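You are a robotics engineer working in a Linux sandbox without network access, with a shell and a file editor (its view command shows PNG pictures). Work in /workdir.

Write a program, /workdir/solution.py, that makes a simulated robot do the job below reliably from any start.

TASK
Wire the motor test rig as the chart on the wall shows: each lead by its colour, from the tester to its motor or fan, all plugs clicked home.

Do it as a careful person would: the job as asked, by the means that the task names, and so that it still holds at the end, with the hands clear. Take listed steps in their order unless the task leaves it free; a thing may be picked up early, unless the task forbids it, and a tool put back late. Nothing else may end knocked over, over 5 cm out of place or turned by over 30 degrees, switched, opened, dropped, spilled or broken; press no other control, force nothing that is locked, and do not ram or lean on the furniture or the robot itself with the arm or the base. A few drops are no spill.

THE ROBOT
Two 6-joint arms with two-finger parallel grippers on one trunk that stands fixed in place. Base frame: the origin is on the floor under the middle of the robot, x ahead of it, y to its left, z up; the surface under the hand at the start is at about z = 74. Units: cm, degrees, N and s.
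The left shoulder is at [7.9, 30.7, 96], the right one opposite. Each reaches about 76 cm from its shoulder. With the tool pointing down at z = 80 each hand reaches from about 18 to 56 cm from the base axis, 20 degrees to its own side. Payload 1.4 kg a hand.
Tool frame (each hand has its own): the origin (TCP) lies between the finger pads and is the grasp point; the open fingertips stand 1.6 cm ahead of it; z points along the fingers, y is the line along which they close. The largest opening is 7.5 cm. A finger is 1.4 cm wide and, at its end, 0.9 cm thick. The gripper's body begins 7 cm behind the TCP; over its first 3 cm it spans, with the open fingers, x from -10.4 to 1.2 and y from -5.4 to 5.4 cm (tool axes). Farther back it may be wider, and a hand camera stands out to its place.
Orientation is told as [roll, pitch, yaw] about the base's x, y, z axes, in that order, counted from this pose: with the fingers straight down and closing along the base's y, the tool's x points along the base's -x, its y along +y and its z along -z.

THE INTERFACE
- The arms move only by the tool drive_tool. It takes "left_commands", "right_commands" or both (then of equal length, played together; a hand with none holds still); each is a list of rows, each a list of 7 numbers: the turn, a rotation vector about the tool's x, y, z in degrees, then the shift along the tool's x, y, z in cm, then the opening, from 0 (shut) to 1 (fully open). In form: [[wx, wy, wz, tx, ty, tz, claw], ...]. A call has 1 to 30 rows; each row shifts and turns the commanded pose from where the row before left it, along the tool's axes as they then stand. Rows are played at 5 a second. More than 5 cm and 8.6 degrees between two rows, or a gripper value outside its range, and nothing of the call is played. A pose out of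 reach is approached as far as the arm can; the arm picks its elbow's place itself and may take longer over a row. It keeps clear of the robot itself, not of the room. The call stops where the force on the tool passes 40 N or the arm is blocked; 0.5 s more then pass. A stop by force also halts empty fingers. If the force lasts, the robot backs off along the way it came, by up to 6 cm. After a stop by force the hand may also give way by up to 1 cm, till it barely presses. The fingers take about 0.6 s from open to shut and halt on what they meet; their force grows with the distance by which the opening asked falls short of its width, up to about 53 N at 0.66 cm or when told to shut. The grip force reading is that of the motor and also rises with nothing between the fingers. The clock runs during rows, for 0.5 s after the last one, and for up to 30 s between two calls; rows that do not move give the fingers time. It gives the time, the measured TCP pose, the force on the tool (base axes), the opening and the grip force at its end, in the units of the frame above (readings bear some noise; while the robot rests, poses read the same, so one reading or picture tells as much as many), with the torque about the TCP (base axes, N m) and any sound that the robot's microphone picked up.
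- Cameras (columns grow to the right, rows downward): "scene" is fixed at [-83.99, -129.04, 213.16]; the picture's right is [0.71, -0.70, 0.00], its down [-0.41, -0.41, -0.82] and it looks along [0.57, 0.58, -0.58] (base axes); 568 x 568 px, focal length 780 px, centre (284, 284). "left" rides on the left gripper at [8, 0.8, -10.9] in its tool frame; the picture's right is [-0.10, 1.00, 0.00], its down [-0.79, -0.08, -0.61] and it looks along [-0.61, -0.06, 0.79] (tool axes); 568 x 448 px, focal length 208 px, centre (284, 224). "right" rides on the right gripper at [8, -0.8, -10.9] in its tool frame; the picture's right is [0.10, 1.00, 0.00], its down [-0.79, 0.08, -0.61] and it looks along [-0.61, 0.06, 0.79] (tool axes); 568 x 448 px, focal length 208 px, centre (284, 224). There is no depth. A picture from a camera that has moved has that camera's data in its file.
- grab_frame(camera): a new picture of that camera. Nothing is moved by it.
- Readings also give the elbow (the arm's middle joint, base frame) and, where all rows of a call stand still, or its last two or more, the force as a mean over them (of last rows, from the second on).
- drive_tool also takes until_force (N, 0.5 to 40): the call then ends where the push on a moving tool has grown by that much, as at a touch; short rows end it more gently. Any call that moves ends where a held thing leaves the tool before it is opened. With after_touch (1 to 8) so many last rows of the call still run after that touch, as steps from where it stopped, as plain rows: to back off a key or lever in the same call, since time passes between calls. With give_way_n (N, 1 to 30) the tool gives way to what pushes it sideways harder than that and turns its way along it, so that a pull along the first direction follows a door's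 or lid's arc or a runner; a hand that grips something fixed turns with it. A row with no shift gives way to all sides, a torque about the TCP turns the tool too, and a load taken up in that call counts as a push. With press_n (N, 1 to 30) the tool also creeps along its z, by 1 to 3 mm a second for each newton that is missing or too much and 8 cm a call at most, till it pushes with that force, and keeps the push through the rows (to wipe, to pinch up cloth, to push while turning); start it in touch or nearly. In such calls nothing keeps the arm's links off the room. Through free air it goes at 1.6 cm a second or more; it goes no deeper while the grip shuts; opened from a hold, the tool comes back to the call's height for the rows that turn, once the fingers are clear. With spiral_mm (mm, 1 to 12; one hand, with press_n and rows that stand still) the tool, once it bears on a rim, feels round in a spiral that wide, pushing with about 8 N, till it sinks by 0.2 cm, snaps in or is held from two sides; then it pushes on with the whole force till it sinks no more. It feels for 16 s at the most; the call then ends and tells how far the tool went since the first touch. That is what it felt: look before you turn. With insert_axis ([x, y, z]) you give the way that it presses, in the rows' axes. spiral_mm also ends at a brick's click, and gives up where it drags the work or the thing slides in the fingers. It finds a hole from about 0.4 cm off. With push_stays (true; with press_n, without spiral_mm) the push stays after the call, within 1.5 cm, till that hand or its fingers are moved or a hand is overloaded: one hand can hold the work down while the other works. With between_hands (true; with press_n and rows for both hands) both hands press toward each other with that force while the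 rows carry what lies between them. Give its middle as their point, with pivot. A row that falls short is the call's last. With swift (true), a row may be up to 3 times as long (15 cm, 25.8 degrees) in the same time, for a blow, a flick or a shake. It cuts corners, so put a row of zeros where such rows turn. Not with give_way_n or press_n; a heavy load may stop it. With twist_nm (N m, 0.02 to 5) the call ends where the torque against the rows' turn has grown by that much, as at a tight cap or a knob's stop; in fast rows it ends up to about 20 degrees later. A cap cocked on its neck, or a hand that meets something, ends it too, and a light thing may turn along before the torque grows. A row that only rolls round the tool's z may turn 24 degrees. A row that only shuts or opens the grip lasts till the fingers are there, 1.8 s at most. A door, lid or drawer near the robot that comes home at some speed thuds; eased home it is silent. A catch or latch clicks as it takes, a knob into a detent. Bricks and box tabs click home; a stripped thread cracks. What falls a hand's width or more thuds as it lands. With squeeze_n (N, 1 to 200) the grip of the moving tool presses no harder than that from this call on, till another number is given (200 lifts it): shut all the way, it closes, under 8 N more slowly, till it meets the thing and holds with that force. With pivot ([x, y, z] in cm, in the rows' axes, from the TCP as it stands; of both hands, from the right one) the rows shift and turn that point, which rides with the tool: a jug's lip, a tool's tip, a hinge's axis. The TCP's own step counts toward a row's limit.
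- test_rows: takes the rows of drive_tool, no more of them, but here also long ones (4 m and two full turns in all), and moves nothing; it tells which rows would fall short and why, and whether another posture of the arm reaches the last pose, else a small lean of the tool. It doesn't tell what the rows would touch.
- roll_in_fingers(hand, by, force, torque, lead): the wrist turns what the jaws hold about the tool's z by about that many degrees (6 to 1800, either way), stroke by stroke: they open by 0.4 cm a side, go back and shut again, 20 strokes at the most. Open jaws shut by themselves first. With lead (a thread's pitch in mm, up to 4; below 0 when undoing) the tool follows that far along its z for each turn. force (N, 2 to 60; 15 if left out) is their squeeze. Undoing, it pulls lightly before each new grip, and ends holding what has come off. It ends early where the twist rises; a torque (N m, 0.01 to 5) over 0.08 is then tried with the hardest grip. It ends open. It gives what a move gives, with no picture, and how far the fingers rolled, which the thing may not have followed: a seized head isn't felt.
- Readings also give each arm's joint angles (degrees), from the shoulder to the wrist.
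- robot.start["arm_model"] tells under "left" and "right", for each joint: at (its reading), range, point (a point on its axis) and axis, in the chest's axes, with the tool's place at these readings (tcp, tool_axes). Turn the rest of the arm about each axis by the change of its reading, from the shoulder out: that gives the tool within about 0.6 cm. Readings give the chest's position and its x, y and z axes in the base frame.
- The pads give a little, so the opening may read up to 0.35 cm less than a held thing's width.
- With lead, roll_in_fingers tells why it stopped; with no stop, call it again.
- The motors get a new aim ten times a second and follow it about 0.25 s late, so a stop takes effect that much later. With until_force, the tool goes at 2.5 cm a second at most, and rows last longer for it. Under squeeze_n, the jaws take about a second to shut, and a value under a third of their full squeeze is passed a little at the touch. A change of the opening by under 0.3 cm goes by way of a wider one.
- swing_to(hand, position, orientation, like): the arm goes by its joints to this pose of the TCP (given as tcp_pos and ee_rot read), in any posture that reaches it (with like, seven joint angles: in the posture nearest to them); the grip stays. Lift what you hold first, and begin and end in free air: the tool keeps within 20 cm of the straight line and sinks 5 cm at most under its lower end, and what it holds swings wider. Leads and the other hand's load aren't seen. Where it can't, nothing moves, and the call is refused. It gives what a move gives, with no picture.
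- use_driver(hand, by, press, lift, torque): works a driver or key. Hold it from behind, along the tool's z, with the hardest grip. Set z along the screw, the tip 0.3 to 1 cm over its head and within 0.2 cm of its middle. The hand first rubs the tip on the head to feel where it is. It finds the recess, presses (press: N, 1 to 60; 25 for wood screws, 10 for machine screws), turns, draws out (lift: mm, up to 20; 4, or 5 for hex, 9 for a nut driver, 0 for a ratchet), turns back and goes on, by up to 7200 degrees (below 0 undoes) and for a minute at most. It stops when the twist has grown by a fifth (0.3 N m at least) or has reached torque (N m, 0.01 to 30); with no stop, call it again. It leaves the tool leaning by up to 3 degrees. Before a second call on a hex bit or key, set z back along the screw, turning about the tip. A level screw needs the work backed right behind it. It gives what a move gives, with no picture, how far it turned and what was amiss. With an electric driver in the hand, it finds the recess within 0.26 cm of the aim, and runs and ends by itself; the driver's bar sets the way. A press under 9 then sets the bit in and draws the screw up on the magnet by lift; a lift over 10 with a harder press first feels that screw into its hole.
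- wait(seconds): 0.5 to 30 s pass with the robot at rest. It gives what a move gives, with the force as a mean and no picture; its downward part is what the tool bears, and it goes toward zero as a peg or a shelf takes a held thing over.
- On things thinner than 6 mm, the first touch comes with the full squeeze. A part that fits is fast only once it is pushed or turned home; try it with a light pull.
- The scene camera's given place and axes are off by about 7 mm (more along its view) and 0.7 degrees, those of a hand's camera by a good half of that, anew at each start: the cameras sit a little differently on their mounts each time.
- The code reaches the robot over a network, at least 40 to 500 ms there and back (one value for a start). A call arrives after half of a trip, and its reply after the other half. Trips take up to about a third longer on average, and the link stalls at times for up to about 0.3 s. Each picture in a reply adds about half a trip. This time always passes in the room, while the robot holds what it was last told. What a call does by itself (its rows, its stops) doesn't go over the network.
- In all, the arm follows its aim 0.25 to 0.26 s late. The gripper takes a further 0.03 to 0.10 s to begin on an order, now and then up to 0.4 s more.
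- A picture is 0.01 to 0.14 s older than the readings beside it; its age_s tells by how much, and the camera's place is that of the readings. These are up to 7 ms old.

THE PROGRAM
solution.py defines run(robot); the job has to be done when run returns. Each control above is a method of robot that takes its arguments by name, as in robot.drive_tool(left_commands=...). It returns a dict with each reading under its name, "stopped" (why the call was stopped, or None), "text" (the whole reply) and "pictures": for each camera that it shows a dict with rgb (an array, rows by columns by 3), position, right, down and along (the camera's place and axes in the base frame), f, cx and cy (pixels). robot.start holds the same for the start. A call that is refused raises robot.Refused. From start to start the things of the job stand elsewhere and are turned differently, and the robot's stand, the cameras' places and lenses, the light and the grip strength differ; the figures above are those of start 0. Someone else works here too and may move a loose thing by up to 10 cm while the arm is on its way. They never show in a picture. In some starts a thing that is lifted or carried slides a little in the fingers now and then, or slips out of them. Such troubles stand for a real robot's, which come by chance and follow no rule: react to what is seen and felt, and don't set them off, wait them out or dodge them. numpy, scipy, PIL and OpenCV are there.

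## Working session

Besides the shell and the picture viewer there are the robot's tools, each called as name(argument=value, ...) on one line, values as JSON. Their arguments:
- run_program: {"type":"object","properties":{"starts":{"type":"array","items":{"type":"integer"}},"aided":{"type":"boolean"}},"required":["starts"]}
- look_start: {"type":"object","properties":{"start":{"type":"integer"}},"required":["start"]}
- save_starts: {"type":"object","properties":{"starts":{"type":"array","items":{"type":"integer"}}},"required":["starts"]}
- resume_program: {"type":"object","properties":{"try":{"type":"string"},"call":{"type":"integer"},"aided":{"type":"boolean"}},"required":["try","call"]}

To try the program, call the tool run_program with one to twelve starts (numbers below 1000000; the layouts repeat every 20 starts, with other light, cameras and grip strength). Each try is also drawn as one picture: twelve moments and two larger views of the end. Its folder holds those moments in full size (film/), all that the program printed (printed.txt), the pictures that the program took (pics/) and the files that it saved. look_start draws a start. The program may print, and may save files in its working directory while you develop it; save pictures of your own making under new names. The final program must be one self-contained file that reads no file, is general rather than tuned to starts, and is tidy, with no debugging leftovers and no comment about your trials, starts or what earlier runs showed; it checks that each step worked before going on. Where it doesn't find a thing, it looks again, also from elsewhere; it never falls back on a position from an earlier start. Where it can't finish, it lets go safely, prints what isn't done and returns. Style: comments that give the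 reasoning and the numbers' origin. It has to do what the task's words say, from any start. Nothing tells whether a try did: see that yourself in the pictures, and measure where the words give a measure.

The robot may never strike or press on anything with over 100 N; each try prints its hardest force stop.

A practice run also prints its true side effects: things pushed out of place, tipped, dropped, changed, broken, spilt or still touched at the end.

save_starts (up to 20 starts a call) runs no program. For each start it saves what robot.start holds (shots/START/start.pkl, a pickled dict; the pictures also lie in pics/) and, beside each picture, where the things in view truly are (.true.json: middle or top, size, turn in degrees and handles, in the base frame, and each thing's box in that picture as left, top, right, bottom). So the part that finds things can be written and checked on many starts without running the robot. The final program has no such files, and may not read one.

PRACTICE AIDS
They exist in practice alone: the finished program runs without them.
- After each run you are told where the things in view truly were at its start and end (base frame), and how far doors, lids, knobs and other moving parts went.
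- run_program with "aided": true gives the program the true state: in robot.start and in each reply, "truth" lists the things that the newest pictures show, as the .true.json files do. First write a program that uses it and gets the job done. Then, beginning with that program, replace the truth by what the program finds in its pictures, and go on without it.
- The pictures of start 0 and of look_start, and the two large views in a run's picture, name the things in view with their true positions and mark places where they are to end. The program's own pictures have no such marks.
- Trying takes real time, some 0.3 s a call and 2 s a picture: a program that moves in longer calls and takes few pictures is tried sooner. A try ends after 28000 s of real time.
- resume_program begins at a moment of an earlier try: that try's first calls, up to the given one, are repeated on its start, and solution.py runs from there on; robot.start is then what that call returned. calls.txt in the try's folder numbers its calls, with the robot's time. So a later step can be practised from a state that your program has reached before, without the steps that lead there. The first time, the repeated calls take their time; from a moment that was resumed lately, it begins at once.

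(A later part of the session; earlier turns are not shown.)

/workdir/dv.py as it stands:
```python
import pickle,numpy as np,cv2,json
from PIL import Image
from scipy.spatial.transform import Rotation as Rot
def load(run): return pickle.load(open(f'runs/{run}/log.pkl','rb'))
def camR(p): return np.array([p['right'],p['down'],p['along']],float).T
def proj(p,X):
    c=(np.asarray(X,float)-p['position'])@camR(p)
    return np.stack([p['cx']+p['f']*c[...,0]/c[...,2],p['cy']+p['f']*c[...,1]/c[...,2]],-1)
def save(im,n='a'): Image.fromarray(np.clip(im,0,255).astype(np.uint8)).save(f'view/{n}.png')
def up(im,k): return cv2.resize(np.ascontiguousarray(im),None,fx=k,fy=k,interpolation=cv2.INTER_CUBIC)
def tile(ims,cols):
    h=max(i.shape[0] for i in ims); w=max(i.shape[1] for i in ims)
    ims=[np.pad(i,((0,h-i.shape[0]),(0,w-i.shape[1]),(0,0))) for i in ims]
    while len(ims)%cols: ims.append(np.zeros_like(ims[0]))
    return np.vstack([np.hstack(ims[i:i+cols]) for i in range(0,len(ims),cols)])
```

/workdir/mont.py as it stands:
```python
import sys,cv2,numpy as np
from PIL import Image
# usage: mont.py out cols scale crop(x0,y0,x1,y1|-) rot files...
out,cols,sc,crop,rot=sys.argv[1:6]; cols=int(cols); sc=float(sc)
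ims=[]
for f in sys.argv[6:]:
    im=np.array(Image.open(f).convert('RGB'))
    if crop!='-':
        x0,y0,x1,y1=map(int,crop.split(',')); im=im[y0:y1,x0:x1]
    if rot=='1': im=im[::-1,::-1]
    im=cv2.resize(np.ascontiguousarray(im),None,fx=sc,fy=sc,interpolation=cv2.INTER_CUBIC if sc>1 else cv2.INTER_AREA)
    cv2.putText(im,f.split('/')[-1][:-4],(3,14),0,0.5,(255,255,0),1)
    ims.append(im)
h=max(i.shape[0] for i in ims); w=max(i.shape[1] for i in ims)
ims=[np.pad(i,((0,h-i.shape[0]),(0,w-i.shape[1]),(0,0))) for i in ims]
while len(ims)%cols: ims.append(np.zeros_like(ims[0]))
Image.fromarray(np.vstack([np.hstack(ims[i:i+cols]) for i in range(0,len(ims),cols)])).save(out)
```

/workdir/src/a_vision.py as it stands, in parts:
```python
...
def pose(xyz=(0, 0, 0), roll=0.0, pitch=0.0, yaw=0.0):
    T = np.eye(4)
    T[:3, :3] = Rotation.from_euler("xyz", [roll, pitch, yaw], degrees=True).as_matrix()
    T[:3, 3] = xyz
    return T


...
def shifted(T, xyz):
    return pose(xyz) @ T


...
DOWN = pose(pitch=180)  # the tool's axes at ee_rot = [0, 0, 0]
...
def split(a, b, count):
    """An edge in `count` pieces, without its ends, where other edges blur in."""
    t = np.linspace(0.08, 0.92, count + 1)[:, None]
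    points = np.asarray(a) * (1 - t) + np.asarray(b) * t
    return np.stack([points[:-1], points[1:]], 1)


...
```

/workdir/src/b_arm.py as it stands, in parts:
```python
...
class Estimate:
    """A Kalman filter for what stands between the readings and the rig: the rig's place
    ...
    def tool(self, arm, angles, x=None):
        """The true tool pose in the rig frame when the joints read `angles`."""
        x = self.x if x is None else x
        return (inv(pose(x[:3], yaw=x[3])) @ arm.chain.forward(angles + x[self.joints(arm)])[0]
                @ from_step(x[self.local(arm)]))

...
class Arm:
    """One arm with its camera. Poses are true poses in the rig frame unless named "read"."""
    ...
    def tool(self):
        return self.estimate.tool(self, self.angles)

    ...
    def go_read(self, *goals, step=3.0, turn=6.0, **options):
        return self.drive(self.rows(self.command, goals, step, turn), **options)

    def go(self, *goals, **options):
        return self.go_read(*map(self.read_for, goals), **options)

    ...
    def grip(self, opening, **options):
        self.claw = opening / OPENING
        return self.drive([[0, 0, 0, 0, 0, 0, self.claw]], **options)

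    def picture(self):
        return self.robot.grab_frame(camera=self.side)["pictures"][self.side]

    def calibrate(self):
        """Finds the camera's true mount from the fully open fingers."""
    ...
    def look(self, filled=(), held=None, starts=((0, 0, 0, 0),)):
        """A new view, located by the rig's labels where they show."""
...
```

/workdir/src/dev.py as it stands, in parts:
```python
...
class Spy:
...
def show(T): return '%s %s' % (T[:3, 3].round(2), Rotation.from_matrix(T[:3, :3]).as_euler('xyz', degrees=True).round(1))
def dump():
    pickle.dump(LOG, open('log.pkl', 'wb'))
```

```bash
cd /workdir && cat runs/005_start1/printed.txt | cut -c1-260 | head -120; ls runs/005_start1 runs/005_start1/pics runs/005_start1/film
```

```text
True [-0.01 -0.19  0.21 -0.09  0.09 -0.16] [  7.9   -0.78 -10.8 ]
   #6 look r ok tool [-18.75 -13.1   16.73] [ -0.1 -30.2   1.3] corr [-1.76 -1.06 -0.19] [-0.1 -0.5  0.9]
[52.07  0.81 78.04 -0.83  0.    0.    0.    0.    0.    0.    0.    0.    0.    0.    0.    0.    0.03  0.16  0.24 -0.75  0.35 -0.18  0.01 -0.    0.01 -0.   -0.02 -0.  ]
   #8 look r ok tool [-14.81 -12.16  12.21] [  0.6 -10.7  -0.8] corr [ 0.14 -0.13  0.18] [ 0.5 -0.4 -0.5]
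red [-12.41 -14.37  -3.35] [-3.6 -1.3 33.2] 0.49 TRUE [38.7, -13.2, 74.6] [-13.12 -14.26  -3.5 ] yaw 32 tilt 90
red [-15.32 -10.02  -3.29] [-0.6 -0.5 33.8] 0.38 TRUE [35.8, -8.8, 74.6] [-15.96  -9.82  -3.5 ] yaw 32 tilt 90
green [-6.63 23.6  -3.72] [-0.3 -1.6 25.3] 0.22 TRUE [44.1, 24.6, 74.6] [-7.23 23.47 -3.5 ] yaw 23 tilt 90
green [-8.   28.16 -3.84] [-0.9 -1.5 25.1] 0.14 TRUE [42.7, 28.9, 74.6] [-8.58 27.78 -3.5 ] yaw 26 tilt 90
blue [ -5.32 -18.22  -3.39] [-2.4 -1.5  4.4] 0.51 TRUE [45.7, -16.9, 74.6] [ -6.17 -18.05  -3.5 ] yaw 5 tilt 90
blue [ -6.11 -13.    -3.09] [-0.8 -2.6  6.4] 0.51 TRUE [45.2, -11.8, 74.6] [ -6.6  -12.95  -3.5 ] yaw 5 tilt 90
yellow [-5.6  13.29 -3.58] [ 3.7 -1.1  4.3] 0.39 TRUE [45.3, 14.3, 74.6] [-6.17 13.15 -3.5 ] yaw 2 tilt 90
yellow [-5.93 18.43 -3.62] [ 3.4 -2.1  6. ] 0.35 TRUE [44.9, 19.4, 74.6] [-6.5  18.26 -3.5 ] yaw 5 tilt 90
white [-9.73 -2.66 -2.87] [-2.3 -1.1 34.8] 0.43 TRUE [41.7, -1.2, 74.6] [-9.97 -2.3  -3.5 ] yaw 35 tilt 90
white [-12.54   1.71  -3.3 ] [ 3.  -1.2 37.6] 0.41 TRUE [38.6, 3.0, 74.6] [-13.01   1.94  -3.5 ] yaw 35 tilt 90
   #11 look r ok tool [ -5.99 -18.41   0.74] [  0.8 -39.8   4.5] corr [ 0.31 -0.05 -0.12] [0.4 0.3 1.1]
plug [ -4.98 -18.18  -3.62] [-1.5 -1.9  4.9] 0.35 TRUE [45.7, -16.9, 74.6] [ -6.1  -18.11  -3.57] yaw 6 tilt 90
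   #13 look r ok tool [ -5.91 -18.42  -0.86] [  0.  -39.9   4.8] corr [ 0.06 -0.19 -0.04] [ 0.   0.1 -0.1]
plug [ -4.93 -18.18  -3.6 ] [-0.1 -2.9  4.8] 0.31 TRUE [45.7, -16.9, 74.6] [ -6.08 -18.08  -3.62] yaw 6 tilt 90
   #15 look r ok tool [ -6.05 -18.32  -2.32] [ -0.1 -39.7   5. ] corr [-0.14  0.04 -0.06] [-0.   0.1  0.2]
force [-1.4  0.2  2.1]
open [ -4.97 -18.2   -3.53] [ 0.4 -4.   4.5] 0.569083640856677
width 1.49 59.0 [-0.8 -0.4 -0.9]
   #17 look r ok tool [ -6.06 -18.32  -2.33] [ -0.1 -39.6   5. ] corr [-0.1  -0.   -0.11] [0.  0.  0.1]
shut [ -5.28 -18.22  -3.46] [-1.9 -3.   5.1] 0.543701848053357 TRUE [45.7, -16.9, 74.6] [ -6.07 -18.05  -3.58] yaw 5 tilt 90
held [-0.21  0.03 -0.01] [-1.9 -3.4  0.1]
   #19 look r ok tool [ -6.26 -18.38   2.33] [ -0.2 -39.5   5.1] corr [-0.11 -0.01 -0.05] [-0.1  0.  -0. ]
tip [-3.9  -3.41  1.31] [ -5.79 -18.35   1.27] [-4.2 -1.2  5.4] 0.58 held [-0.51 -0.01  0.07] [-4.  -1.7  0.4] TRUE [45.6, -17.0, 79.3] [ -6.12 -18.11   1.1 ] yaw 5 tilt 90
   #21 look r ok tool [ -5.42 -14.81   1.19] [  5.1 -38.2  -3.2] corr [-0.03  0.06  0.02] [-0.1 -0.1  0.2]
tip [-3.01  0.03  0.14] [ -4.91 -14.75   0.14] [ 0.2 -0.1  0.6] 0.59 held [-0.46 -0.01  0.08] [-3.8 -1.7  0.6] TRUE [46.3, -13.4, 78.1] [ -5.38 -14.5   -0.12] yaw -0 tilt 89
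   #23 look r ok tool [ -3.47 -14.74   1.03] [  5.1 -38.2  -3.9] corr [-0.08  0.14 -0.04] [ 0.1 -0.   0.2]
tip [-0.97  0.08 -0.01] [ -2.87 -14.66  -0.02] [ 2.5 -0.3 -0.7] 0.59 held [-0.37  0.01  0.08] [-1.5 -2.   0.1] TRUE [48.3, -13.4, 77.9] [ -3.37 -14.42  -0.3 ] yaw 0 tilt 89
   #25 look r ok tool [ -2.97 -14.94   0.89] [  2.  -37.2  -1.4] corr [-0.   -0.11 -0.05] [ 0.1  0.1 -0. ]
tip [-0.48 -0.16 -0.22] [ -2.38 -14.9   -0.18] [ 0.4  1.4 -0.4] 0.6 held [-0.36  0.    0.08] [-1.2 -1.4 -0.3] TRUE [48.7, -13.6, 77.8] [ -2.96 -14.66  -0.4 ] yaw -0 tilt 88
   #28 look r ok tool [ -2.95 -14.95   0.87] [  0.6 -37.7  -0.5] corr [-0.09  0.06 -0.08] [-0.1  0.   0.1]
push [-0.36 -0.25 -0.15] [-0.51 -0.18 -0.22] [ -2.41 -14.93  -0.19] [-0.3  0.8 -0.1] 0.59 held [-0.41  0.01  0.09] [-0.8 -1.4 -0.1] F [-5.8 -1.6  1.2] lag [-0.73 -0.31 -0.28] TRUE [48.8, -13.7, 77.7] [ -2.88 -14.76  -0.5 ] yaw 0 tilt 88
   #30 look r ok tool [ -2.96 -14.95   0.78] [  0.3 -37.2  -0.2] corr [-0.11  0.1  -0.  ] [ 0.  -0.   0.2]
push [-0.42 -0.28 -0.33] [-0.47 -0.19 -0.35] [ -2.37 -14.95  -0.3 ] [-1.   1.7  0.2] 0.56 held [-0.36 -0.01  0.07] [-1.3 -1.2  0.1] F [-8.5 -2.3  4. ] lag [-0.98 -0.38 -0.38] TRUE [48.7, -13.7, 77.6] [ -2.97 -14.74  -0.6 ] yaw 0 tilt 88
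   #32 look r ok tool [ -2.98 -14.94   0.63] [  0.  -36.5   0.1] corr [-0.07  0.04 -0.03] [0.  0.  0.1]
push [-0.44 -0.22 -0.5 ] [-0.89 -0.15 -0.42] [ -2.78 -14.94  -0.33] [-0.   2.7  0.9] 0.6 held [-0.74 -0.    0.17] [-0.1 -0.8  0.8] F [-9.9 -2.2  3.6] lag [-1.28 -0.37 -0.52] TRUE [48.7, -13.6, 77.5] [ -2.97 -14.64  -0.69] yaw 0 tilt 87
   #34 look r ok tool [ -3.01 -14.93   0.44] [ -0.2 -35.6   0.4] corr [-0.07  0.05 -0.04] [-0.   0.1  0.1]
push [-0.86 -0.19 -0.6 ] [-1.04 -0.12 -0.66] [ -2.94 -14.93  -0.5 ] [-0.3  4.7  1.8] 0.55 held [-0.86 -0.    0.18] [-0.3  0.4  1.5] F [-9.7 -1.   2.9] lag [-1.57 -0.38 -0.69] TRUE [48.7, -13.6, 77.3] [ -2.98 -14.64  -0.89] yaw 1 tilt 86
   #36 look r ok tool [ -3.03 -14.94   0.4 ] [ -0.1 -34.8   0.5] corr [-0.06  0.05 -0.03] [-0.   0.   0.1]
push [-1.03 -0.18 -0.7 ] [-1.   -0.15 -0.72] [ -2.9  -14.95  -0.57] [-1.3  4.7  1.3] 0.54 held [-0.78 -0.01  0.17] [-1.3 -0.5  0.9] F [-9.5  0.4  7. ] lag [-1.87 -0.45 -0.77] TRUE [48.6, -13.6, 77.2] [ -3.06 -14.61  -0.98] yaw 1 tilt 86
   #38 look r ok tool [ -3.06 -14.95   0.23] [ -0.1 -34.    0.6] corr [-0.05  0.01 -0.05] [0.1 0.  0.2]
push [-0.99 -0.17 -0.87] [-1.12 -0.14 -0.91] [ -3.01 -14.96  -0.71] [-0.3  6.1  1.7] 0.56 held [-0.86 -0.01  0.19] [-0.4  0.1  1.2] F [-9.7  0.6  6.7] lag [-2.2  -0.46 -0.92] TRUE [48.6, -13.7, 77.1] [ -3.06 -14.73  -1.08] yaw 1 tilt 85
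   #40 look r ok tool [ -3.08 -14.96   0.18] [ -0.2 -33.4   0.7] corr [-0.07  0.05 -0.  ] [0.1 0.  0.1]
push [-1.09 -0.2  -0.98] [-1.18 -0.13 -0.98] [ -3.07 -14.96  -0.76] [-0.4  6.9  2.2] 0.55 held [-0.88 -0.    0.19] [-0.4  0.2  1.6] F [-17.7  -2.1  10.8] lag [-2.51 -0.5  -1.  ] TRUE [48.5, -13.7, 77.0] [ -3.16 -14.73  -1.19] yaw 1 tilt 84
   #45 look r ok tool [ -8.88 -14.79   8.11] [  0.5 -34.3   0.7] corr [ 0.07 -0.16 -0.09] [-0.3 -0.2 -0.5]
TRUE [48.1, -13.1, 74.6] [ -3.53 -14.06  -3.59] yaw 19 tilt 90
   #48 look r ok tool [ -6.93 -13.33   0.74] [  0.3 -40.1   6. ] corr [ 0.02 -0.06 -0.07] [-0.  -0.   0.2]
plug [ -5.28 -12.9   -3.71] [-0.3 -2.2 -0.5] 0.24 TRUE [45.2, -11.7, 74.6] [ -6.43 -12.71  -3.62] yaw 2 tilt 90
   #50 look r ok tool [ -6.29 -13.01  -0.85] [ -0.1 -39.7   0.3] corr [ 0.03 -0.21 -0.09] [-0.   0.1 -0. ]
plug [ -2.5  -14.32  -3.56] [-0.8 -3.1 19.8] 0.09 TRUE [48.1, -13.1, 74.6] [ -3.52 -14.17  -3.59] yaw 19 tilt 90
   #52 look r ok tool [ -4.13 -14.05  -1.56] [  0.5 -40.1  18.7] corr [-0.27  0.31  0.21] [ 0.2 -0.2  0.1]
force [-18.9  -2.1  16.9]
open [ -2.63 -14.57  -3.47] [-4.  -0.6 17.1] 0.31076736912811337
width 0.01 44.0 [-11.4  -5.6  18.9]
   #54 look r ok tool [ -3.64 -14.88  -1.57] [ -1.1 -40.5  19.3] corr [ 0.07 -0.26 -0.08] [-0.1 -0.  -0.2]
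shut [ -2.22 -15.47  -3.37] [-1.8  2.7 16.1] 0.3247698523616307 TRUE [49.4, -13.0, 74.6] [ -2.16 -14.14  -3.56] yaw 18 tilt 93
held [ 0.14 -0.99 -0.71] [-1.   3.2 -2.4]
   #56 look r ok tool [ -3.84 -14.97   3.27] [ -1.  -40.2  19.3] corr [-0.15  0.01 -0.22] [0.  0.2 0.2]
tip [ -0.7  -15.03   1.39] [ -2.51 -15.61   1.47] [-2.3  2.4 17.8] 0.26 held [ 0.05 -1.   -0.7 ] [-1.5  2.6 -0.9] TRUE [49.4, -13.0, 74.6] [ -2.11 -14.08  -3.56] yaw 18 tilt 90
   #58 look r ok tool [-6.18  0.92  1.52] [  1.4 -42.7   0.4] corr [-0.08  0.   -0.45] [-0.5 -0.   0.2]
tip [-2.84  0.1  -0.11] [-4.73  0.02 -0.35] [ 0.8 -7.1  2.5] 0.3 held [ 0.34 -0.97 -0.79] [-0.2 -4.4  1.3] TRUE [45.5, -11.8, 74.6] [ -6.03 -12.95  -3.52] yaw -2 tilt 90
   #60 look r ok tool [-3.98  0.93  2.1 ] [ -0.  -35.9  -1.6] corr [-0.01 -0.01  0.  ] [ 0.  -0.2 -0.2]
tip [-0.75 -0.29  0.28] [-2.64 -0.17  0.14] [ 1.6 -4.2 -3.6] 0.27 held [ 0.5  -1.06 -0.73] [ 1.7 -8.3 -2.1] TRUE [45.5, -11.8, 74.6] [ -6.05 -12.96  -3.52] yaw -2 tilt 90
   #62 look r ok tool [-3.48  1.1   2.  ] [ -1.6 -31.5   2.2] corr [-0.05  0.08  0.01] [ 0.  0. -0.]
tip [-0.37 -0.05  0.23] [-2.26  0.02  0.11] [-0.1 -3.5 -2.4] 0.22 held [ 0.46 -1.06 -0.6 ] [  1.9 -11.9  -3.9] TRUE [45.5, -11.8, 74.6] [ -6.06 -12.95  -3.51] yaw -2 tilt 90
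   #65 look r ok tool [-3.19  1.04  1.95] [ -1.3 -27.9   4.7] corr [-0.07  0.02  0.  ] [-0.1  0.1  0. ]
push [-0.08  0.01 -0.01] [0.13 0.04 0.04] [-1.77  0.02 -0.05] [-1.7 -2.6  0.7] 0.23 held [ 0.74 -1.08 -0.58] [  0.2 -14.6  -3.5] F [-2.9 -2.2 -0.1] lag [-0.17 -0.07  0.1 ] TRUE [45.5, -11.8, 74.6] [ -6.06 -12.94  -3.5 ] yaw -2 tilt 90
   #67 look r ok tool [-3.21  1.04  1.85] [ -1.3 -27.2   4.9] corr [-0.09  0.05  0.02] [0.  0.1 0.1]
push [ 0.18 -0.01 -0.13] [ 0.38  0.05 -0.18] [-1.52  0.05 -0.32] [ 0.2 -4.1  0.1] 0.29 held [ 1.06 -1.07 -0.66] [  2.4 -16.8  -4.5] F [-7.4 -5.2  1.8] lag [-0.45 -0.11 -0.01] TRUE [45.5, -11.8, 74.6] [ -6.06 -12.94  -3.5 ] yaw -2 tilt 90
   #69 look r ok tool [-3.22  1.03  1.81] [ -1.5 -26.4   5.2] corr [-0.1   0.02 -0.  ] [0. 0. 0.]
push [ 0.44  0.02 -0.26] [ 0.46  0.03 -0.22] [-1.42  0.05 -0.52] [ 0.8 -9.2 -0.9] 0.3 held [ 1.23 -1.06 -0.76] [  3.5 -22.6  -6. ] F [-8.4 -3.9  1.9] lag [-0.74 -0.15 -0.1 ] TRUE [45.5, -11.8, 74.6] [ -6.06 -12.94  -3.51] yaw -2 tilt 90
   #71 look r ok tool [-3.23  1.02  1.8 ] [ -1.5 -25.9   5.3] corr [-0.09  0.01 -0.09] [-0.1  0.1  0.1]
push [ 0.53  0.01 -0.16] [ 0.47  0.06 -0.5 ] [-1.42  0.09 -0.75] [-0.4 -7.7 -1. ] 0.35 held [ 1.31 -1.01 -0.96] [  2.5 -21.6  -6.2] F [-6.9 -2.5  1.5] lag [-0.99 -0.2  -0.07] TRUE [45.5, -11.8, 74.6] [ -6.07 -12.93  -3.5 ] yaw -2 tilt 90
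   #73 look r ok tool [-3.24  1.01  1.77] [ -1.6 -25.3   5.5] corr [-0.05 -0.03 -0.06] [0.  0.1 0. ]
push [ 0.49  0.08 -0.5 ] [ 0.22  0.05 -0.7 ] [-1.68  0.04 -0.73] [-0.6 -0.8  0.3] 0.39 held [ 1.07 -1.03 -0.95] [  2.  -15.4  -4.7] F [-5.4 -0.2  3.1] lag [-1.29 -0.2  -0.12] TRUE [45.5, -11.8, 74.6] [ -6.08 -12.93  -3.5 ] yaw -2 tilt 90
   #75 look r ok tool [-3.25  1.01  1.71] [ -1.3 -24.6   5.5] corr [-0.05  0.02 -0.01] [0.  0.1 0. ]
push [ 0.24  0.04 -0.8 ] [-0.03 -0.07 -0.57] [-1.92  0.   -0.57] [-0.8  0.2 -2.3] 0.41 held [ 0.8  -1.06 -0.76] [  2.4 -14.9  -7.5] F [-8.8 -1.2  3.9] lag [-1.56 -0.24 -0.17] TRUE [45.5, -11.8, 74.6] [ -6.08 -12.93  -3.5 ] yaw -2 tilt 90
   #77 look r ok tool [-3.27  0.99  1.69] [ -1.3 -23.7   5.6] corr [-0.05  0.01  0.01] [0.  0.1 0.1]
push [-0.02 -0.1  -0.64] [-0.15 -0.05 -0.51] [-2.05 -0.04 -0.46] [-0.8  1.4 -0.4] 0.45 held [ 0.69 -1.09 -0.66] [  2.  -14.7  -5.6] F [-10.6  -2.9   2.2] lag [-1.85 -0.26 -0.19] TRUE [45.5, -11.8, 74.6] [ -6.09 -12.94  -3.5 ] yaw -2 tilt 90
   #82 look r ok tool [-9.2   1.07  9.23] [ -0.7 -23.7   5.6] corr [ 0.16 -0.18 -0.16] [-0.2 -0.  -0.3]
TRUE [45.5, -11.8, 74.6] [ -6.03 -12.88  -3.5 ] yaw -2 tilt 90
   #85 look r ok tool [-13.48 -15.16   1.2 ] [  0.5 -40.1  32.7] corr [-0.1  -0.23  0.24] [ 0.3 -0.   0.3]
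plug [-11.87 -14.07  -3.88] [ 0.2 -2.5 32.2] 0.37 TRUE [38.7, -13.2, 74.6] [-12.86 -14.32  -3.49] yaw 33 tilt 90
   #87 look r ok tool [-12.77 -14.74  -0.94] [ -0.1 -40.1  33. ] corr [-0.05 -0.1  -0.14] [-0.1  0.   0.3]
plug [-11.98 -14.12  -3.78] [-0.4 -2.2 32.6] 0.12 TRUE [38.7, -13.2, 74.6] [-12.86 -14.33  -3.5 ] yaw 33 tilt 90
   #89 look r ok tool [-12.65 -14.64  -2.31] [ -0.  -40.   32.5] corr [ 0.04 -0.17 -0.1 ] [-0.   0.1  0. ]
force [-0.8 -0.8  1.1]
open [-12.   -14.15  -3.72] [ 0.  -2.3 32.4] 0.6559884525189748
width 1.47 59.0 [-0.2 -1.4  0.3]
   #91 look r ok tool [-12.61 -14.56  -2.28] [ -0.1 -40.   32.2] corr [-0.08  0.01 -0.05] [-0.1  0.1  0.2]
shut [-11.88 -14.09  -3.74] [-1.3 -2.6 32.4] 0.5916206984359531 TRUE [38.7, -13.2, 74.6] [-12.87 -14.34  -3.52] yaw 33 tilt 90
held [-0.13  0.02 -0.34] [-1.2 -2.6  0.2]
   #93 look r ok tool [-12.9  -14.68   2.54] [ -0.1 -39.7  32.2] corr [-0.14 -0.04 -0.01] [-0.1  0.1  0.1]
tip [-10.61   8.2    1.23] [-12.18 -14.17   1.11] [-0.4 -3.6 33.8] 0.56 held [-0.11  0.05 -0.31] [-0.4 -3.9  1.6] TRUE [38.4, -13.3, 79.4] [-13.18 -14.45   1.27] yaw 33 tilt 90
   #95 look r ok tool [ -5.67 -21.41   1.68] [  1.  -35.8  -2.1] corr [0.05 0.11 0.11] [0.5 0.1 0.1]
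tip [-3.05 -0.03  0.11] [ -4.95 -21.35   0.18] [1.4 2.  0.5] 0.57 held [-0.17  0.05 -0.32] [ 0.4 -2.2  2. ] TRUE [45.6, -20.1, 78.4] [ -5.96 -21.25   0.29] yaw 0 tilt 86
   #97 look r ok tool [ -3.83 -21.38   1.44] [ -0.2 -37.7  -2.2] corr [ 0.03 -0.12 -0.05] [ 0.  -0.1 -0.1]
tip [-1.26 -0.03  0.09] [ -3.16 -21.35   0.03] [ 0.1 -1.8  0.3] 0.58 held [-0.27  0.05 -0.26] [ 0.1 -4.1  2.5] TRUE [47.5, -20.1, 78.2] [ -4.08 -21.28   0.09] yaw -1 tilt 88
   #99 look r ok tool [ -3.12 -21.13   1.27] [ -0.6 -35.4  -1.8] corr [-0.1   0.24 -0.01] [0.  0.  0.3]
tip [-0.79  0.21 -0.15] [ -2.69 -21.12  -0.11] [-1.4  1.1  0.4] 0.59 held [-0.46  0.05 -0.22] [-1.1 -3.5  2.5] TRUE [48.1, -19.8, 78.0] [ -3.44 -20.94  -0.11] yaw -1 tilt 85
   #102 look r ok tool [ -3.13 -21.16   1.06] [  1.3 -34.6  -2.5] corr [-0.11  0.06 -0.05] [0.1 0.  0.3]
push [-0.7   0.15 -0.33] [-0.93  0.23 -0.28] [ -2.83 -21.11  -0.25] [-0.1  0.9  1. ] 0.58 held [-0.58  0.04 -0.16] [-1.4 -4.4  2.7] F [-6.4 -0.7  2.5] lag [-1.2   0.05 -0.46] TRUE [48.1, -19.8, 77.8] [ -3.44 -20.91  -0.3 ] yaw -1 tilt 84
   #104 look r ok tool [ -3.13 -21.19   0.89] [  1.2 -34.1  -2.4] corr [-0.06  0.01 -0.04] [ 0.1 -0.   0.1]
push [-0.89  0.2  -0.43] [-1.18  0.12 -0.19] [ -3.08 -21.16  -0.25] [-1.  -1.7 -0.6] 0.56 held [-0.83  0.01 -0.01] [-2.1 -7.6  1.1] F [-7.7  0.3  2.8] lag [-1.51  0.04 -0.63] TRUE [48.1, -19.8, 77.6] [ -3.44 -20.91  -0.5 ] yaw -1 tilt 84
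   #106 look r ok tool [ -3.15 -21.21   0.86] [  1.1 -33.3  -2.1] corr [-0.06  0.03 -0.04] [ 0.  -0.   0.1]
push [-1.14  0.07 -0.21] [-1.27  0.07 -0.16] [ -3.17 -21.22  -0.18] [-2.1 -0.5 -0.7] 0.53 held [-0.9  -0.03  0.09] [-3.1 -7.1  0.9] F [-8.9  1.2  4.2] lag [-1.79  0.02 -0.65] TRUE [48.0, -19.9, 77.6] [ -3.54 -21.02  -0.5 ] yaw -1 tilt 83
   #108 look r ok tool [ -3.16 -21.23   0.71] [  0.9 -32.4  -1.9] corr [-0.06  0.03 -0.05] [0. 0. 0.]
push [-1.25  0.01 -0.28] [-1.47  0.11 -0.06] [ -3.37 -21.21  -0.16] [-0.8 -2.8  0.5] 0.46 held [-1.1   0.    0.23] [ -1.8 -10.3   2. ] F [-10.3  -1.1   4.3] lag [-2.11 -0.01 -0.78] TRUE [48.0, -19.9, 77.4] [ -3.54 -21.02  -0.7 ] yaw -1 tilt 82
   #110 look r ok tool [ -3.17 -21.25   0.55] [  0.6 -31.8  -1.7] corr [-0.05  0.01 -0.01] [-0.  0.  0.]
push [-1.44  0.08 -0.24] [-1.44  0.08 -0.08] [ -3.33 -21.23  -0.26] [-0.6 -5.6 -0.1] 0.45 held [-1.04  0.01  0.29] [ -1.4 -13.8   1.4] F [-11.6  -0.1   3.7] lag [-2.42 -0.03 -0.97] TRUE [48.0, -19.9, 77.3] [ -3.54 -21.02  -0.8 ] yaw -1 tilt 82
   #112 look r ok tool [ -3.18 -21.28   0.47] [  0.5 -30.9  -1.3] corr [-0.1   0.01 -0.01] [ 0.  -0.   0.1]
push [-1.36  0.04 -0.18] [-1.28  0.09 -0.13] [ -3.16 -21.23  -0.38] [ 1.2 -7.4  0.4] 0.45 held [-0.85  0.04  0.29] [  0.5 -16.5   1.5] F [-14.2  -1.2   6.2] lag [-2.7  -0.06 -1.03] TRUE [47.9, -19.9, 77.2] [ -3.65 -21.02  -0.9 ] yaw 0 tilt 81
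   #114 look r ok tool [ -3.21 -21.28   0.44] [  0.3 -30.2  -1.2] corr [-0.08  0.    0.01] [0.  0.  0.1]
push [-1.23  0.08 -0.19] [-1.76  0.14  0.05] [ -3.65 -21.25  -0.19] [ 0.5 -7.2  2.2] 0.39 held [-1.32  0.02  0.43] [ -0.3 -17.    3.4] F [-16.2   0.2   9.2] lag [-3.02 -0.06 -1.06] TRUE [47.9, -19.9, 77.2] [ -3.65 -21.02  -0.9 ] yaw 0 tilt 80
   #119 look r ok tool [ -8.94 -21.58   8.35] [  0.9 -31.3  -1.5] corr [ 0.   -0.18  0.04] [-0.2 -0.  -0.6]
TRUE [48.1, -19.6, 74.6] [ -3.46 -20.73  -3.48] yaw 9 tilt 88
[51.6   1.12 78.08 -0.1   0.    0.    0.    0.    0.    0.    0.    0.    0.    0.    0.    0.   -0.53 -0.34  0.63 -1.05 -0.63 -1.42 -0.05 -0.05 -0.11 -0.15 -0.27  0.26]
runs/005_start1:
calls.txt
film
film.png
log.pkl
pics
printed.txt
solution.py

runs/005_start1/film:
00_0s.png
01_14s.png
02_20s.png
03_32s.png
04_43s.png
05_49s.png
06_60s.png
07_66s.png
08_74s.png
09_85s.png
10_91s.png
11_98s.png

runs/005_start1/pics:
000_left.json
000_left.png
000_right.json
000_right.png
000_scene.json
000_scene.png
004_right.json
004_right.png
007_right.json
007_right.png
009_right.json
009_right.png
013_right.json
013_right.png
015_right.json
015_right.png
018_right.json
018_right.png
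020_right.json
020_right.png
022_right.json
022_right.png
024_right.json
024_right.png
027_right.json
027_right.png
029_right.json
029_right.png
032_right.json
032_right.png
034_right.json
034_right.png
037_right.json
037_right.png
039_right.json
039_right.png
041_right.json
041_right.png
043_right.json
043_right.png
045_right.json
045_right.png
046_scene.json
046_scene.png
050_right.json
050_right.png
054_right.json
054_right.png
056_right.json
056_right.png
059_right.json
059_right.png
061_right.json
061_right.png
063_right.json
063_right.png
066_right.json
066_right.png
068_right.json
068_right.png
070_right.json
070_right.png
073_right.json
073_right.png
076_right.json
076_right.png
078_right.json
078_right.png
080_right.json
080_right.png
082_right.json
082_right.png
084_right.json
084_right.png
087_right.json
087_right.png
088_scene.json
088_scene.png
092_right.json
092_right.png
096_right.json
096_right.png
098_right.json
098_right.png
100_right.json
100_right.png
103_right.json
103_right.png
105_right.json
105_right.png
107_right.json
107_right.png
109_right.json
109_right.png
112_right.json
112_right.png
115_right.json
115_right.png
117_right.json
117_right.png
119_right.json
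119_right.png
122_right.json
122_right.png
124_right.json
124_right.png
126_right.json
126_right.png
128_right.json
128_right.png
129_scene.json
129_scene.png
133_right.json
133_right.png
```

```bash
cd /workdir && P=runs/005_start1/pics && python3 mont.py view/a.png 3 1.0 - 1 $P/022_right.png $P/024_right.png $P/029_right.png $P/032_right.png $P/034_right.png $P/045_right.png $P/109_right.png $P/112_right.png $P/115_right.png
```

```text
(no output)
```

View /workdir/view/a.png

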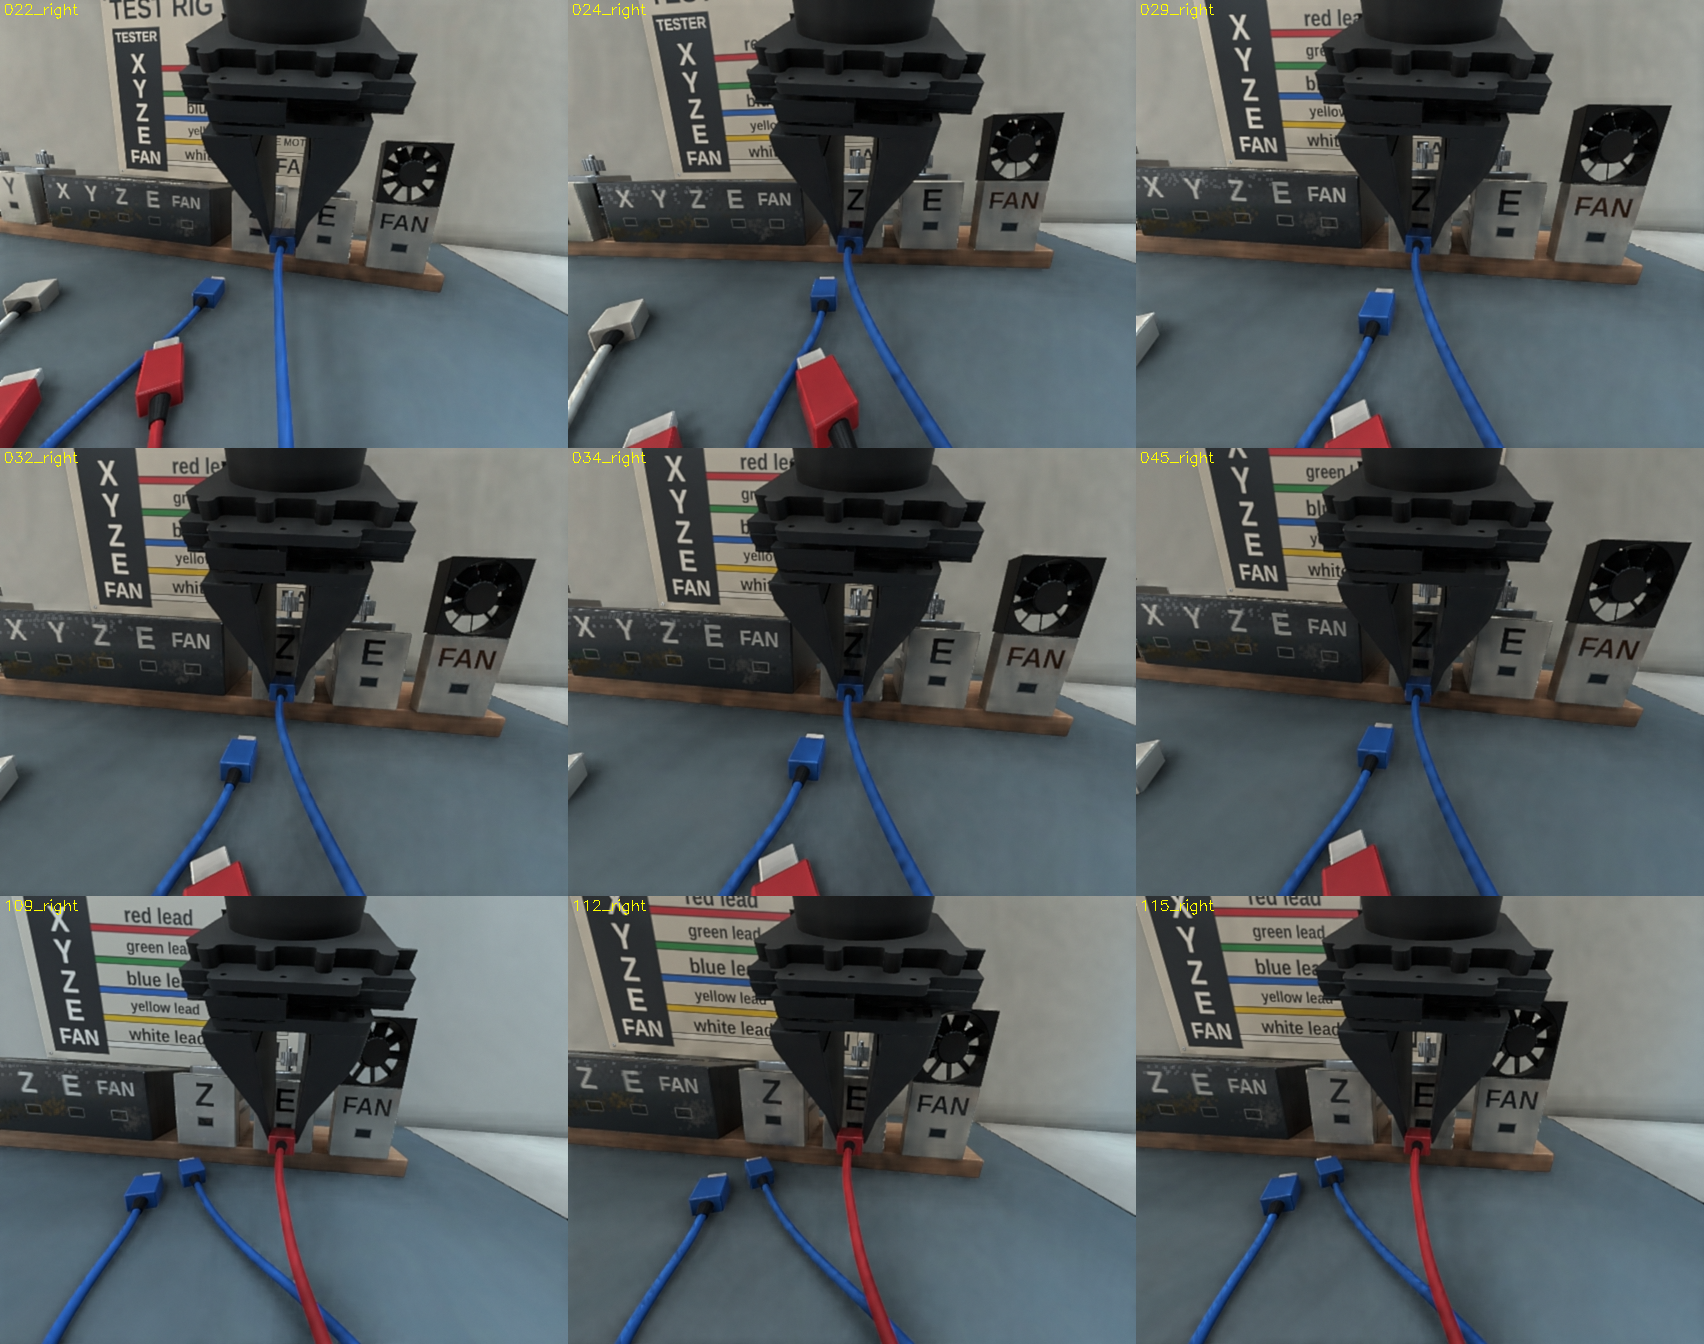

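View /workdir/runs/005_start1/film.png

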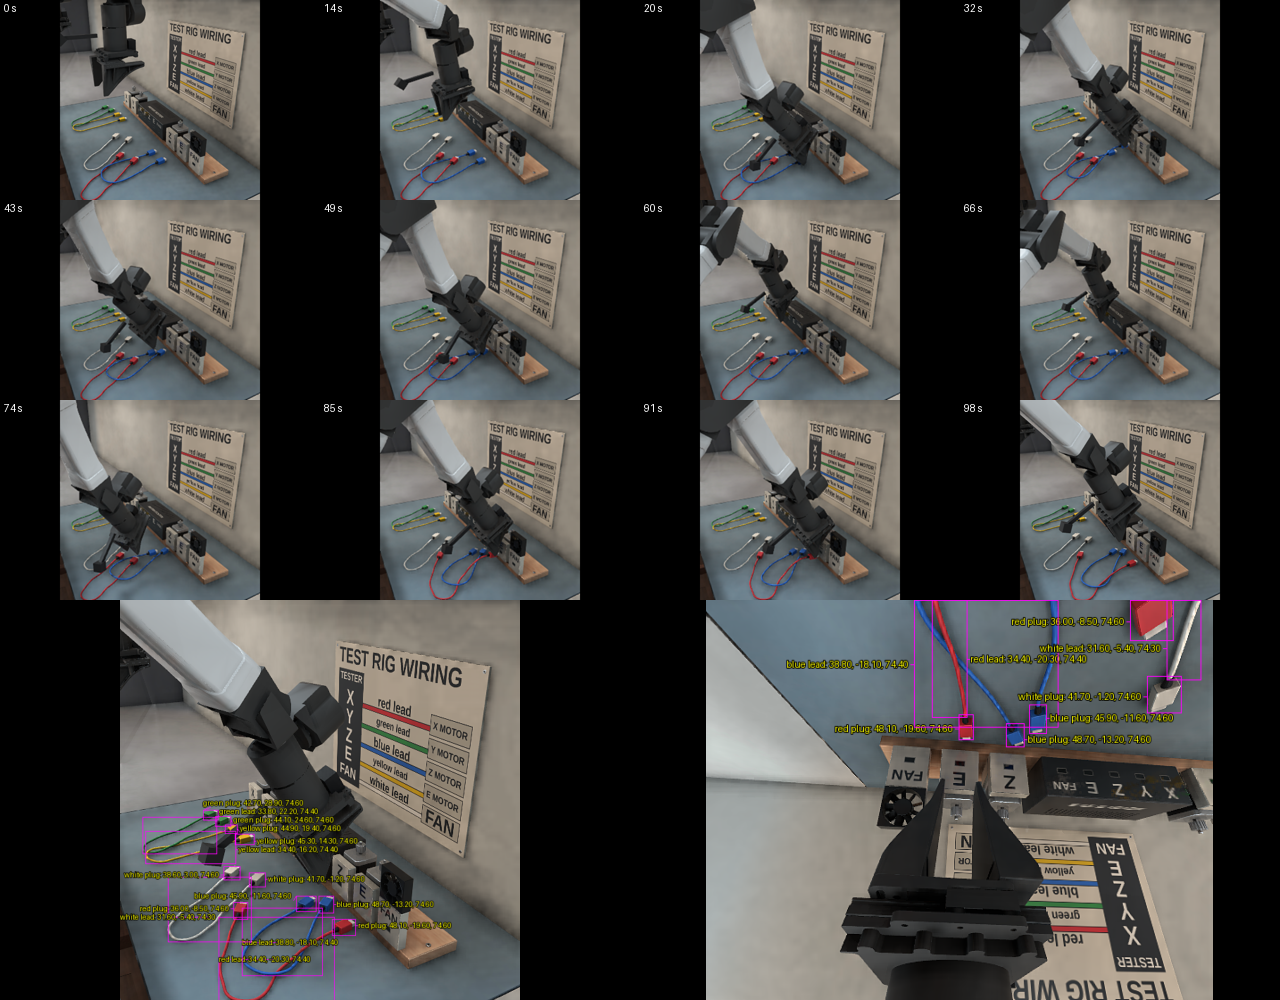

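```bash
cd /workdir && cat > z1.py <<'E'
import sys; exec(open('src/a_vision.py').read())
from dv import *
L=load('005_start1'); 
calls=open('runs/005_start1/calls.txt').read().split('\n'); print(calls[:40])
import glob
pics=sorted(glob.glob('runs/005_start1/pics/*_right.png'))[1:]
G=[l for l in L if l['name']=='grab_frame' and l['kw']['camera']=='right']
print(len(pics),len(G))
ims=[]
for f,g in zip(pics,G):
    if g['n'] in (15,17,21,23,25,28,30,32,89,91,97,99):
        im=np.array(Image.open(f).convert('RGB'))
        j=json.load(open(f[:-4]+'.json'))
        c=im[170:250,240:330][::-1,::-1]
        c=up(c,5); cv2.putText(c,'%d %s'%(g['n'],f[-13:-10]),(3,14),0,.5,(255,255,0),1); ims.append(c)
save(tile(ims,4))
E
python3 z1.py
```

```text
['1 1.1 s drive_tool', '2 2.0 s drive_tool', '3 3.1 s wait', '4 3.2 s grab_frame', '5 5.4 s drive_tool', '6 5.5 s grab_frame', '7 7.4 s drive_tool', '8 7.4 s grab_frame', '9 14.2 s drive_tool', '10 16.2 s drive_tool', '11 16.3 s grab_frame', '12 18.3 s drive_tool', '13 18.3 s grab_frame', '14 20.3 s drive_tool', '15 20.4 s grab_frame', '16 21.7 s drive_tool', '17 21.8 s grab_frame', '18 23.1 s drive_tool', '19 23.3 s grab_frame', '20 24.7 s drive_tool', '21 24.8 s grab_frame', '22 26.0 s drive_tool', '23 26.0 s grab_frame', '24 27.2 s drive_tool', '25 27.3 s grab_frame', '26 28.5 s drive_tool', '27 29.3 s drive_tool', '28 29.4 s grab_frame', '29 30.5 s drive_tool', '30 30.6 s grab_frame', '31 31.7 s drive_tool', '32 31.7 s grab_frame', '33 32.9 s drive_tool', '34 33.0 s grab_frame', '35 34.1 s drive_tool', '36 34.2 s grab_frame', '37 35.4 s drive_tool', '38 35.4 s grab_frame', '39 36.6 s drive_tool', '40 36.7 s grab_frame']
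51 51
```

View /workdir/view/a.png

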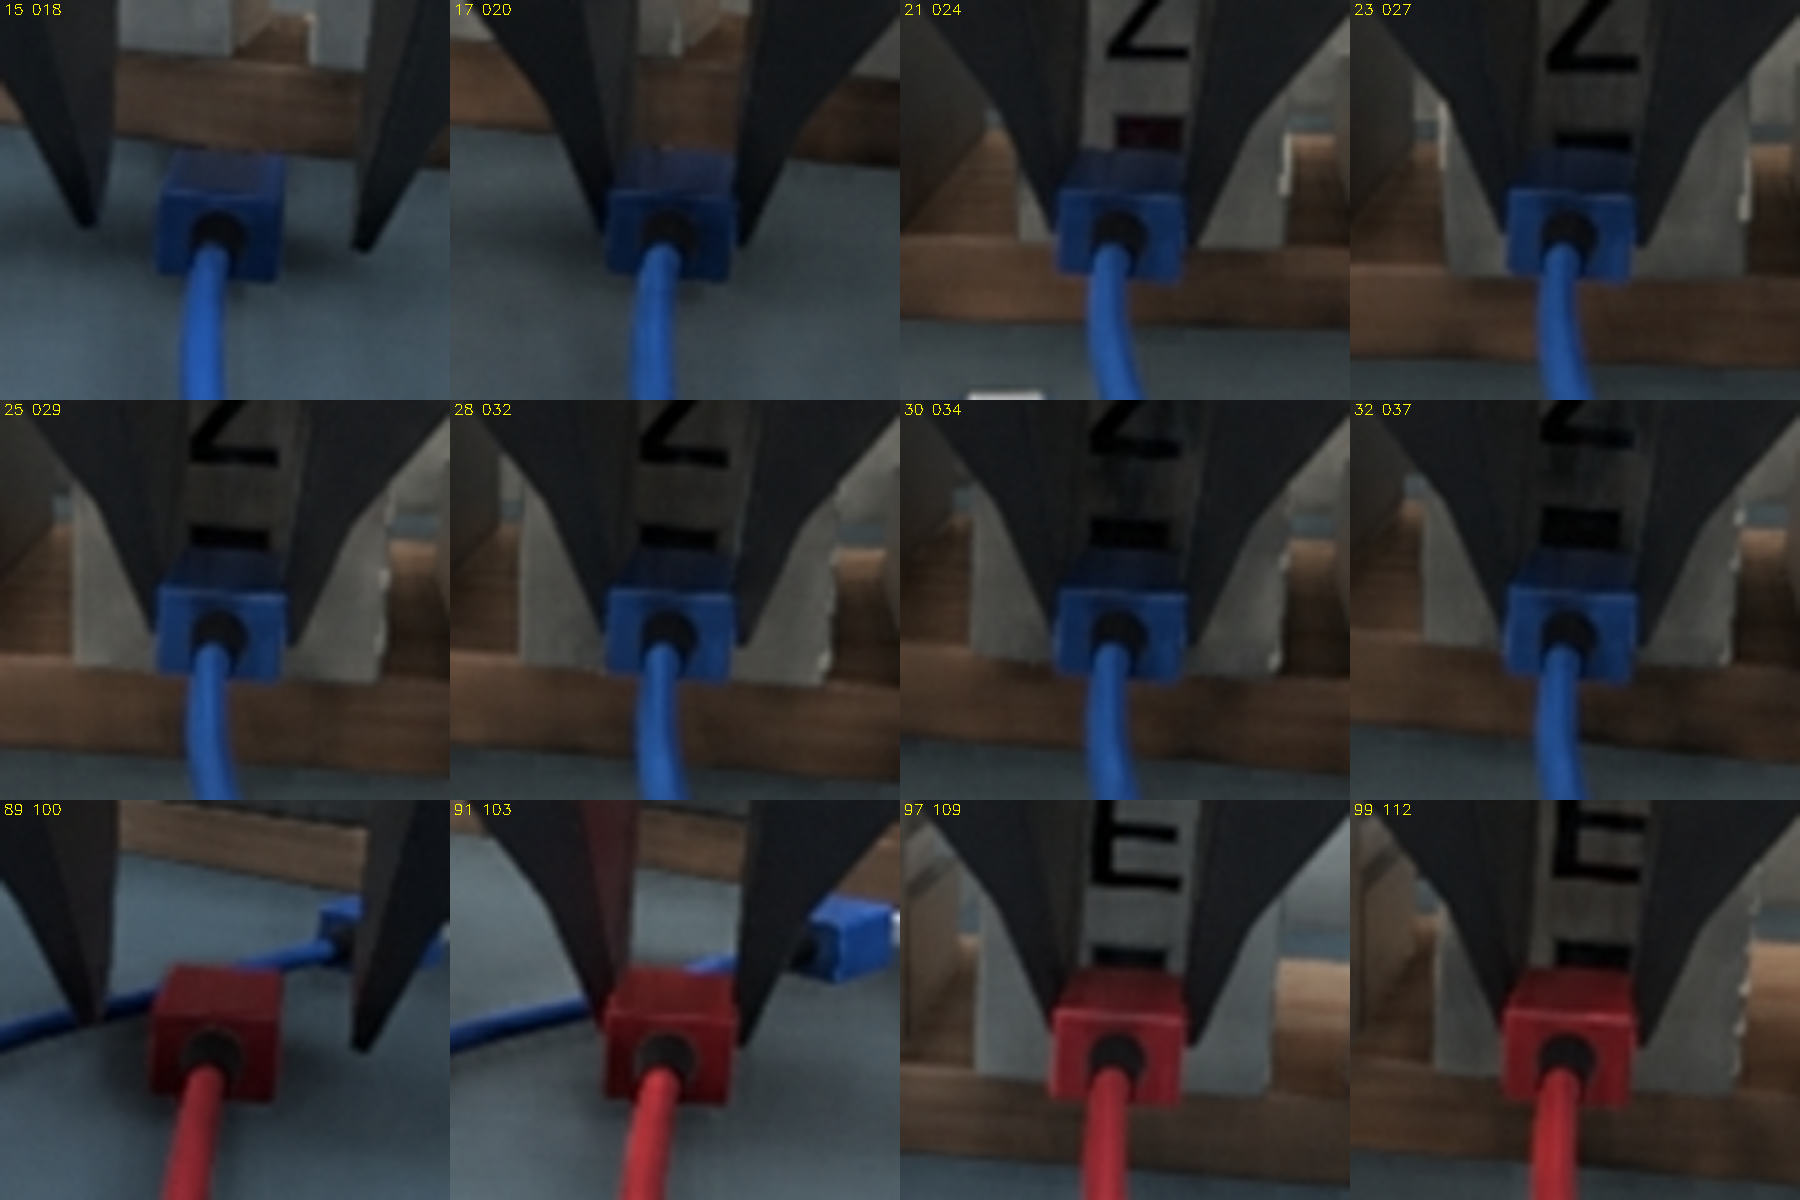

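```bash
cd /workdir && python3 - <<'E'
import pickle
s=pickle.load(open('shots/1/start.pkl','rb'))
for k,v in s['arm_model']['right'].items(): print(k,v)
E
cat > exp2.py <<'E'
def run(robot):
    robot=Spy(robot)
    try: main(robot)
    finally: dump()
def main(robot):
    est=Estimate(); L,R=Arm(robot,'left',est),Arm(robot,'right',est)
    L.go_read(pose((27,46,100))@DOWN)
    a=R
    a.go_read(pose((32,-14,96),pitch=-10)@DOWN); print(a.calibrate())
    a.go_read(pose((33,-12,95),pitch=-30)@DOWN)
    a.look(starts=[(dx,0,0,w) for w in (0,-8,8) for dx in (0,-4,4)]); print(est.x)
    a.go(pose((-12,-10,8),pitch=-30)@DOWN); a.look()
    L.go_read(pose((32,22,96),pitch=-10)@DOWN); print(L.calibrate())
    L.go(pose((-14,20,12),pitch=-30)@DOWN); L.look()
    L.go(pose((-6,10,6),pitch=-30,yaw=-75)@DOWN); L.look()
    a.grip(0)
    for y,pitch,z in ((-5,-40,1.2),(-5,-30,1.2),(-5,-50,1.2),(-5,-60,1.2),(-5,-40,2.7),(-5,-40,4.2),(-5,-40,0),(-14.76,-40,1.2),(-14.76,-50,1.2)):
        a.go(pose((-5.5,y,z),pitch=pitch)@DOWN); a.look()
        a.go(pose((-0.5,y,z),pitch=pitch)@DOWN,step=0.3,until_force=5); a.look()
        print('PROBE',y,pitch,z,show(a.tool@DOWN),a.force)
        L.look()
        a.go(shifted(a.tool,(-2.5,0,0)))
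E
cat src/a_vision.py src/b_arm.py src/dev.py exp2.py > solution.py
```

```text
at [30.84, 15.58, 0.0, 82.67, 81.67, 90.07, 30.57]
range [[-148.0, 173.0], [-88.0, 118.0], [0.0, 0.0], [2.0, 175.0], [-88.0, 88.0], [2.0, 178.0], [-118.0, 118.0]]
point [[6.0, -30.0, -4.09], [7.72, -28.97, 0.0], [7.72, -28.97, 0.0], [13.8, -25.34, 25.43], [35.36, -12.47, 27.86], [38.76, -10.44, 20.46], [35.38, -12.46, 16.93]]
axis [[0.0, 0.0, 1.0], [-0.5126, 0.8586, 0.0], [0.0, 0.0, 0.0], [-0.5126, 0.8586, 0.0], [-0.5126, 0.8586, 0.0], [-0.8586, -0.5126, -0.0015], [0.0019, -0.0002, -1.0]]
slides [False, False, False, False, False, False, False]
tcp [31.0, -12.49, 3.82]
tool_axes [[-1.0, -0.0046, -0.0019], [-0.0046, 1.0, -0.0003], [0.0019, -0.0002, -1.0]]
```

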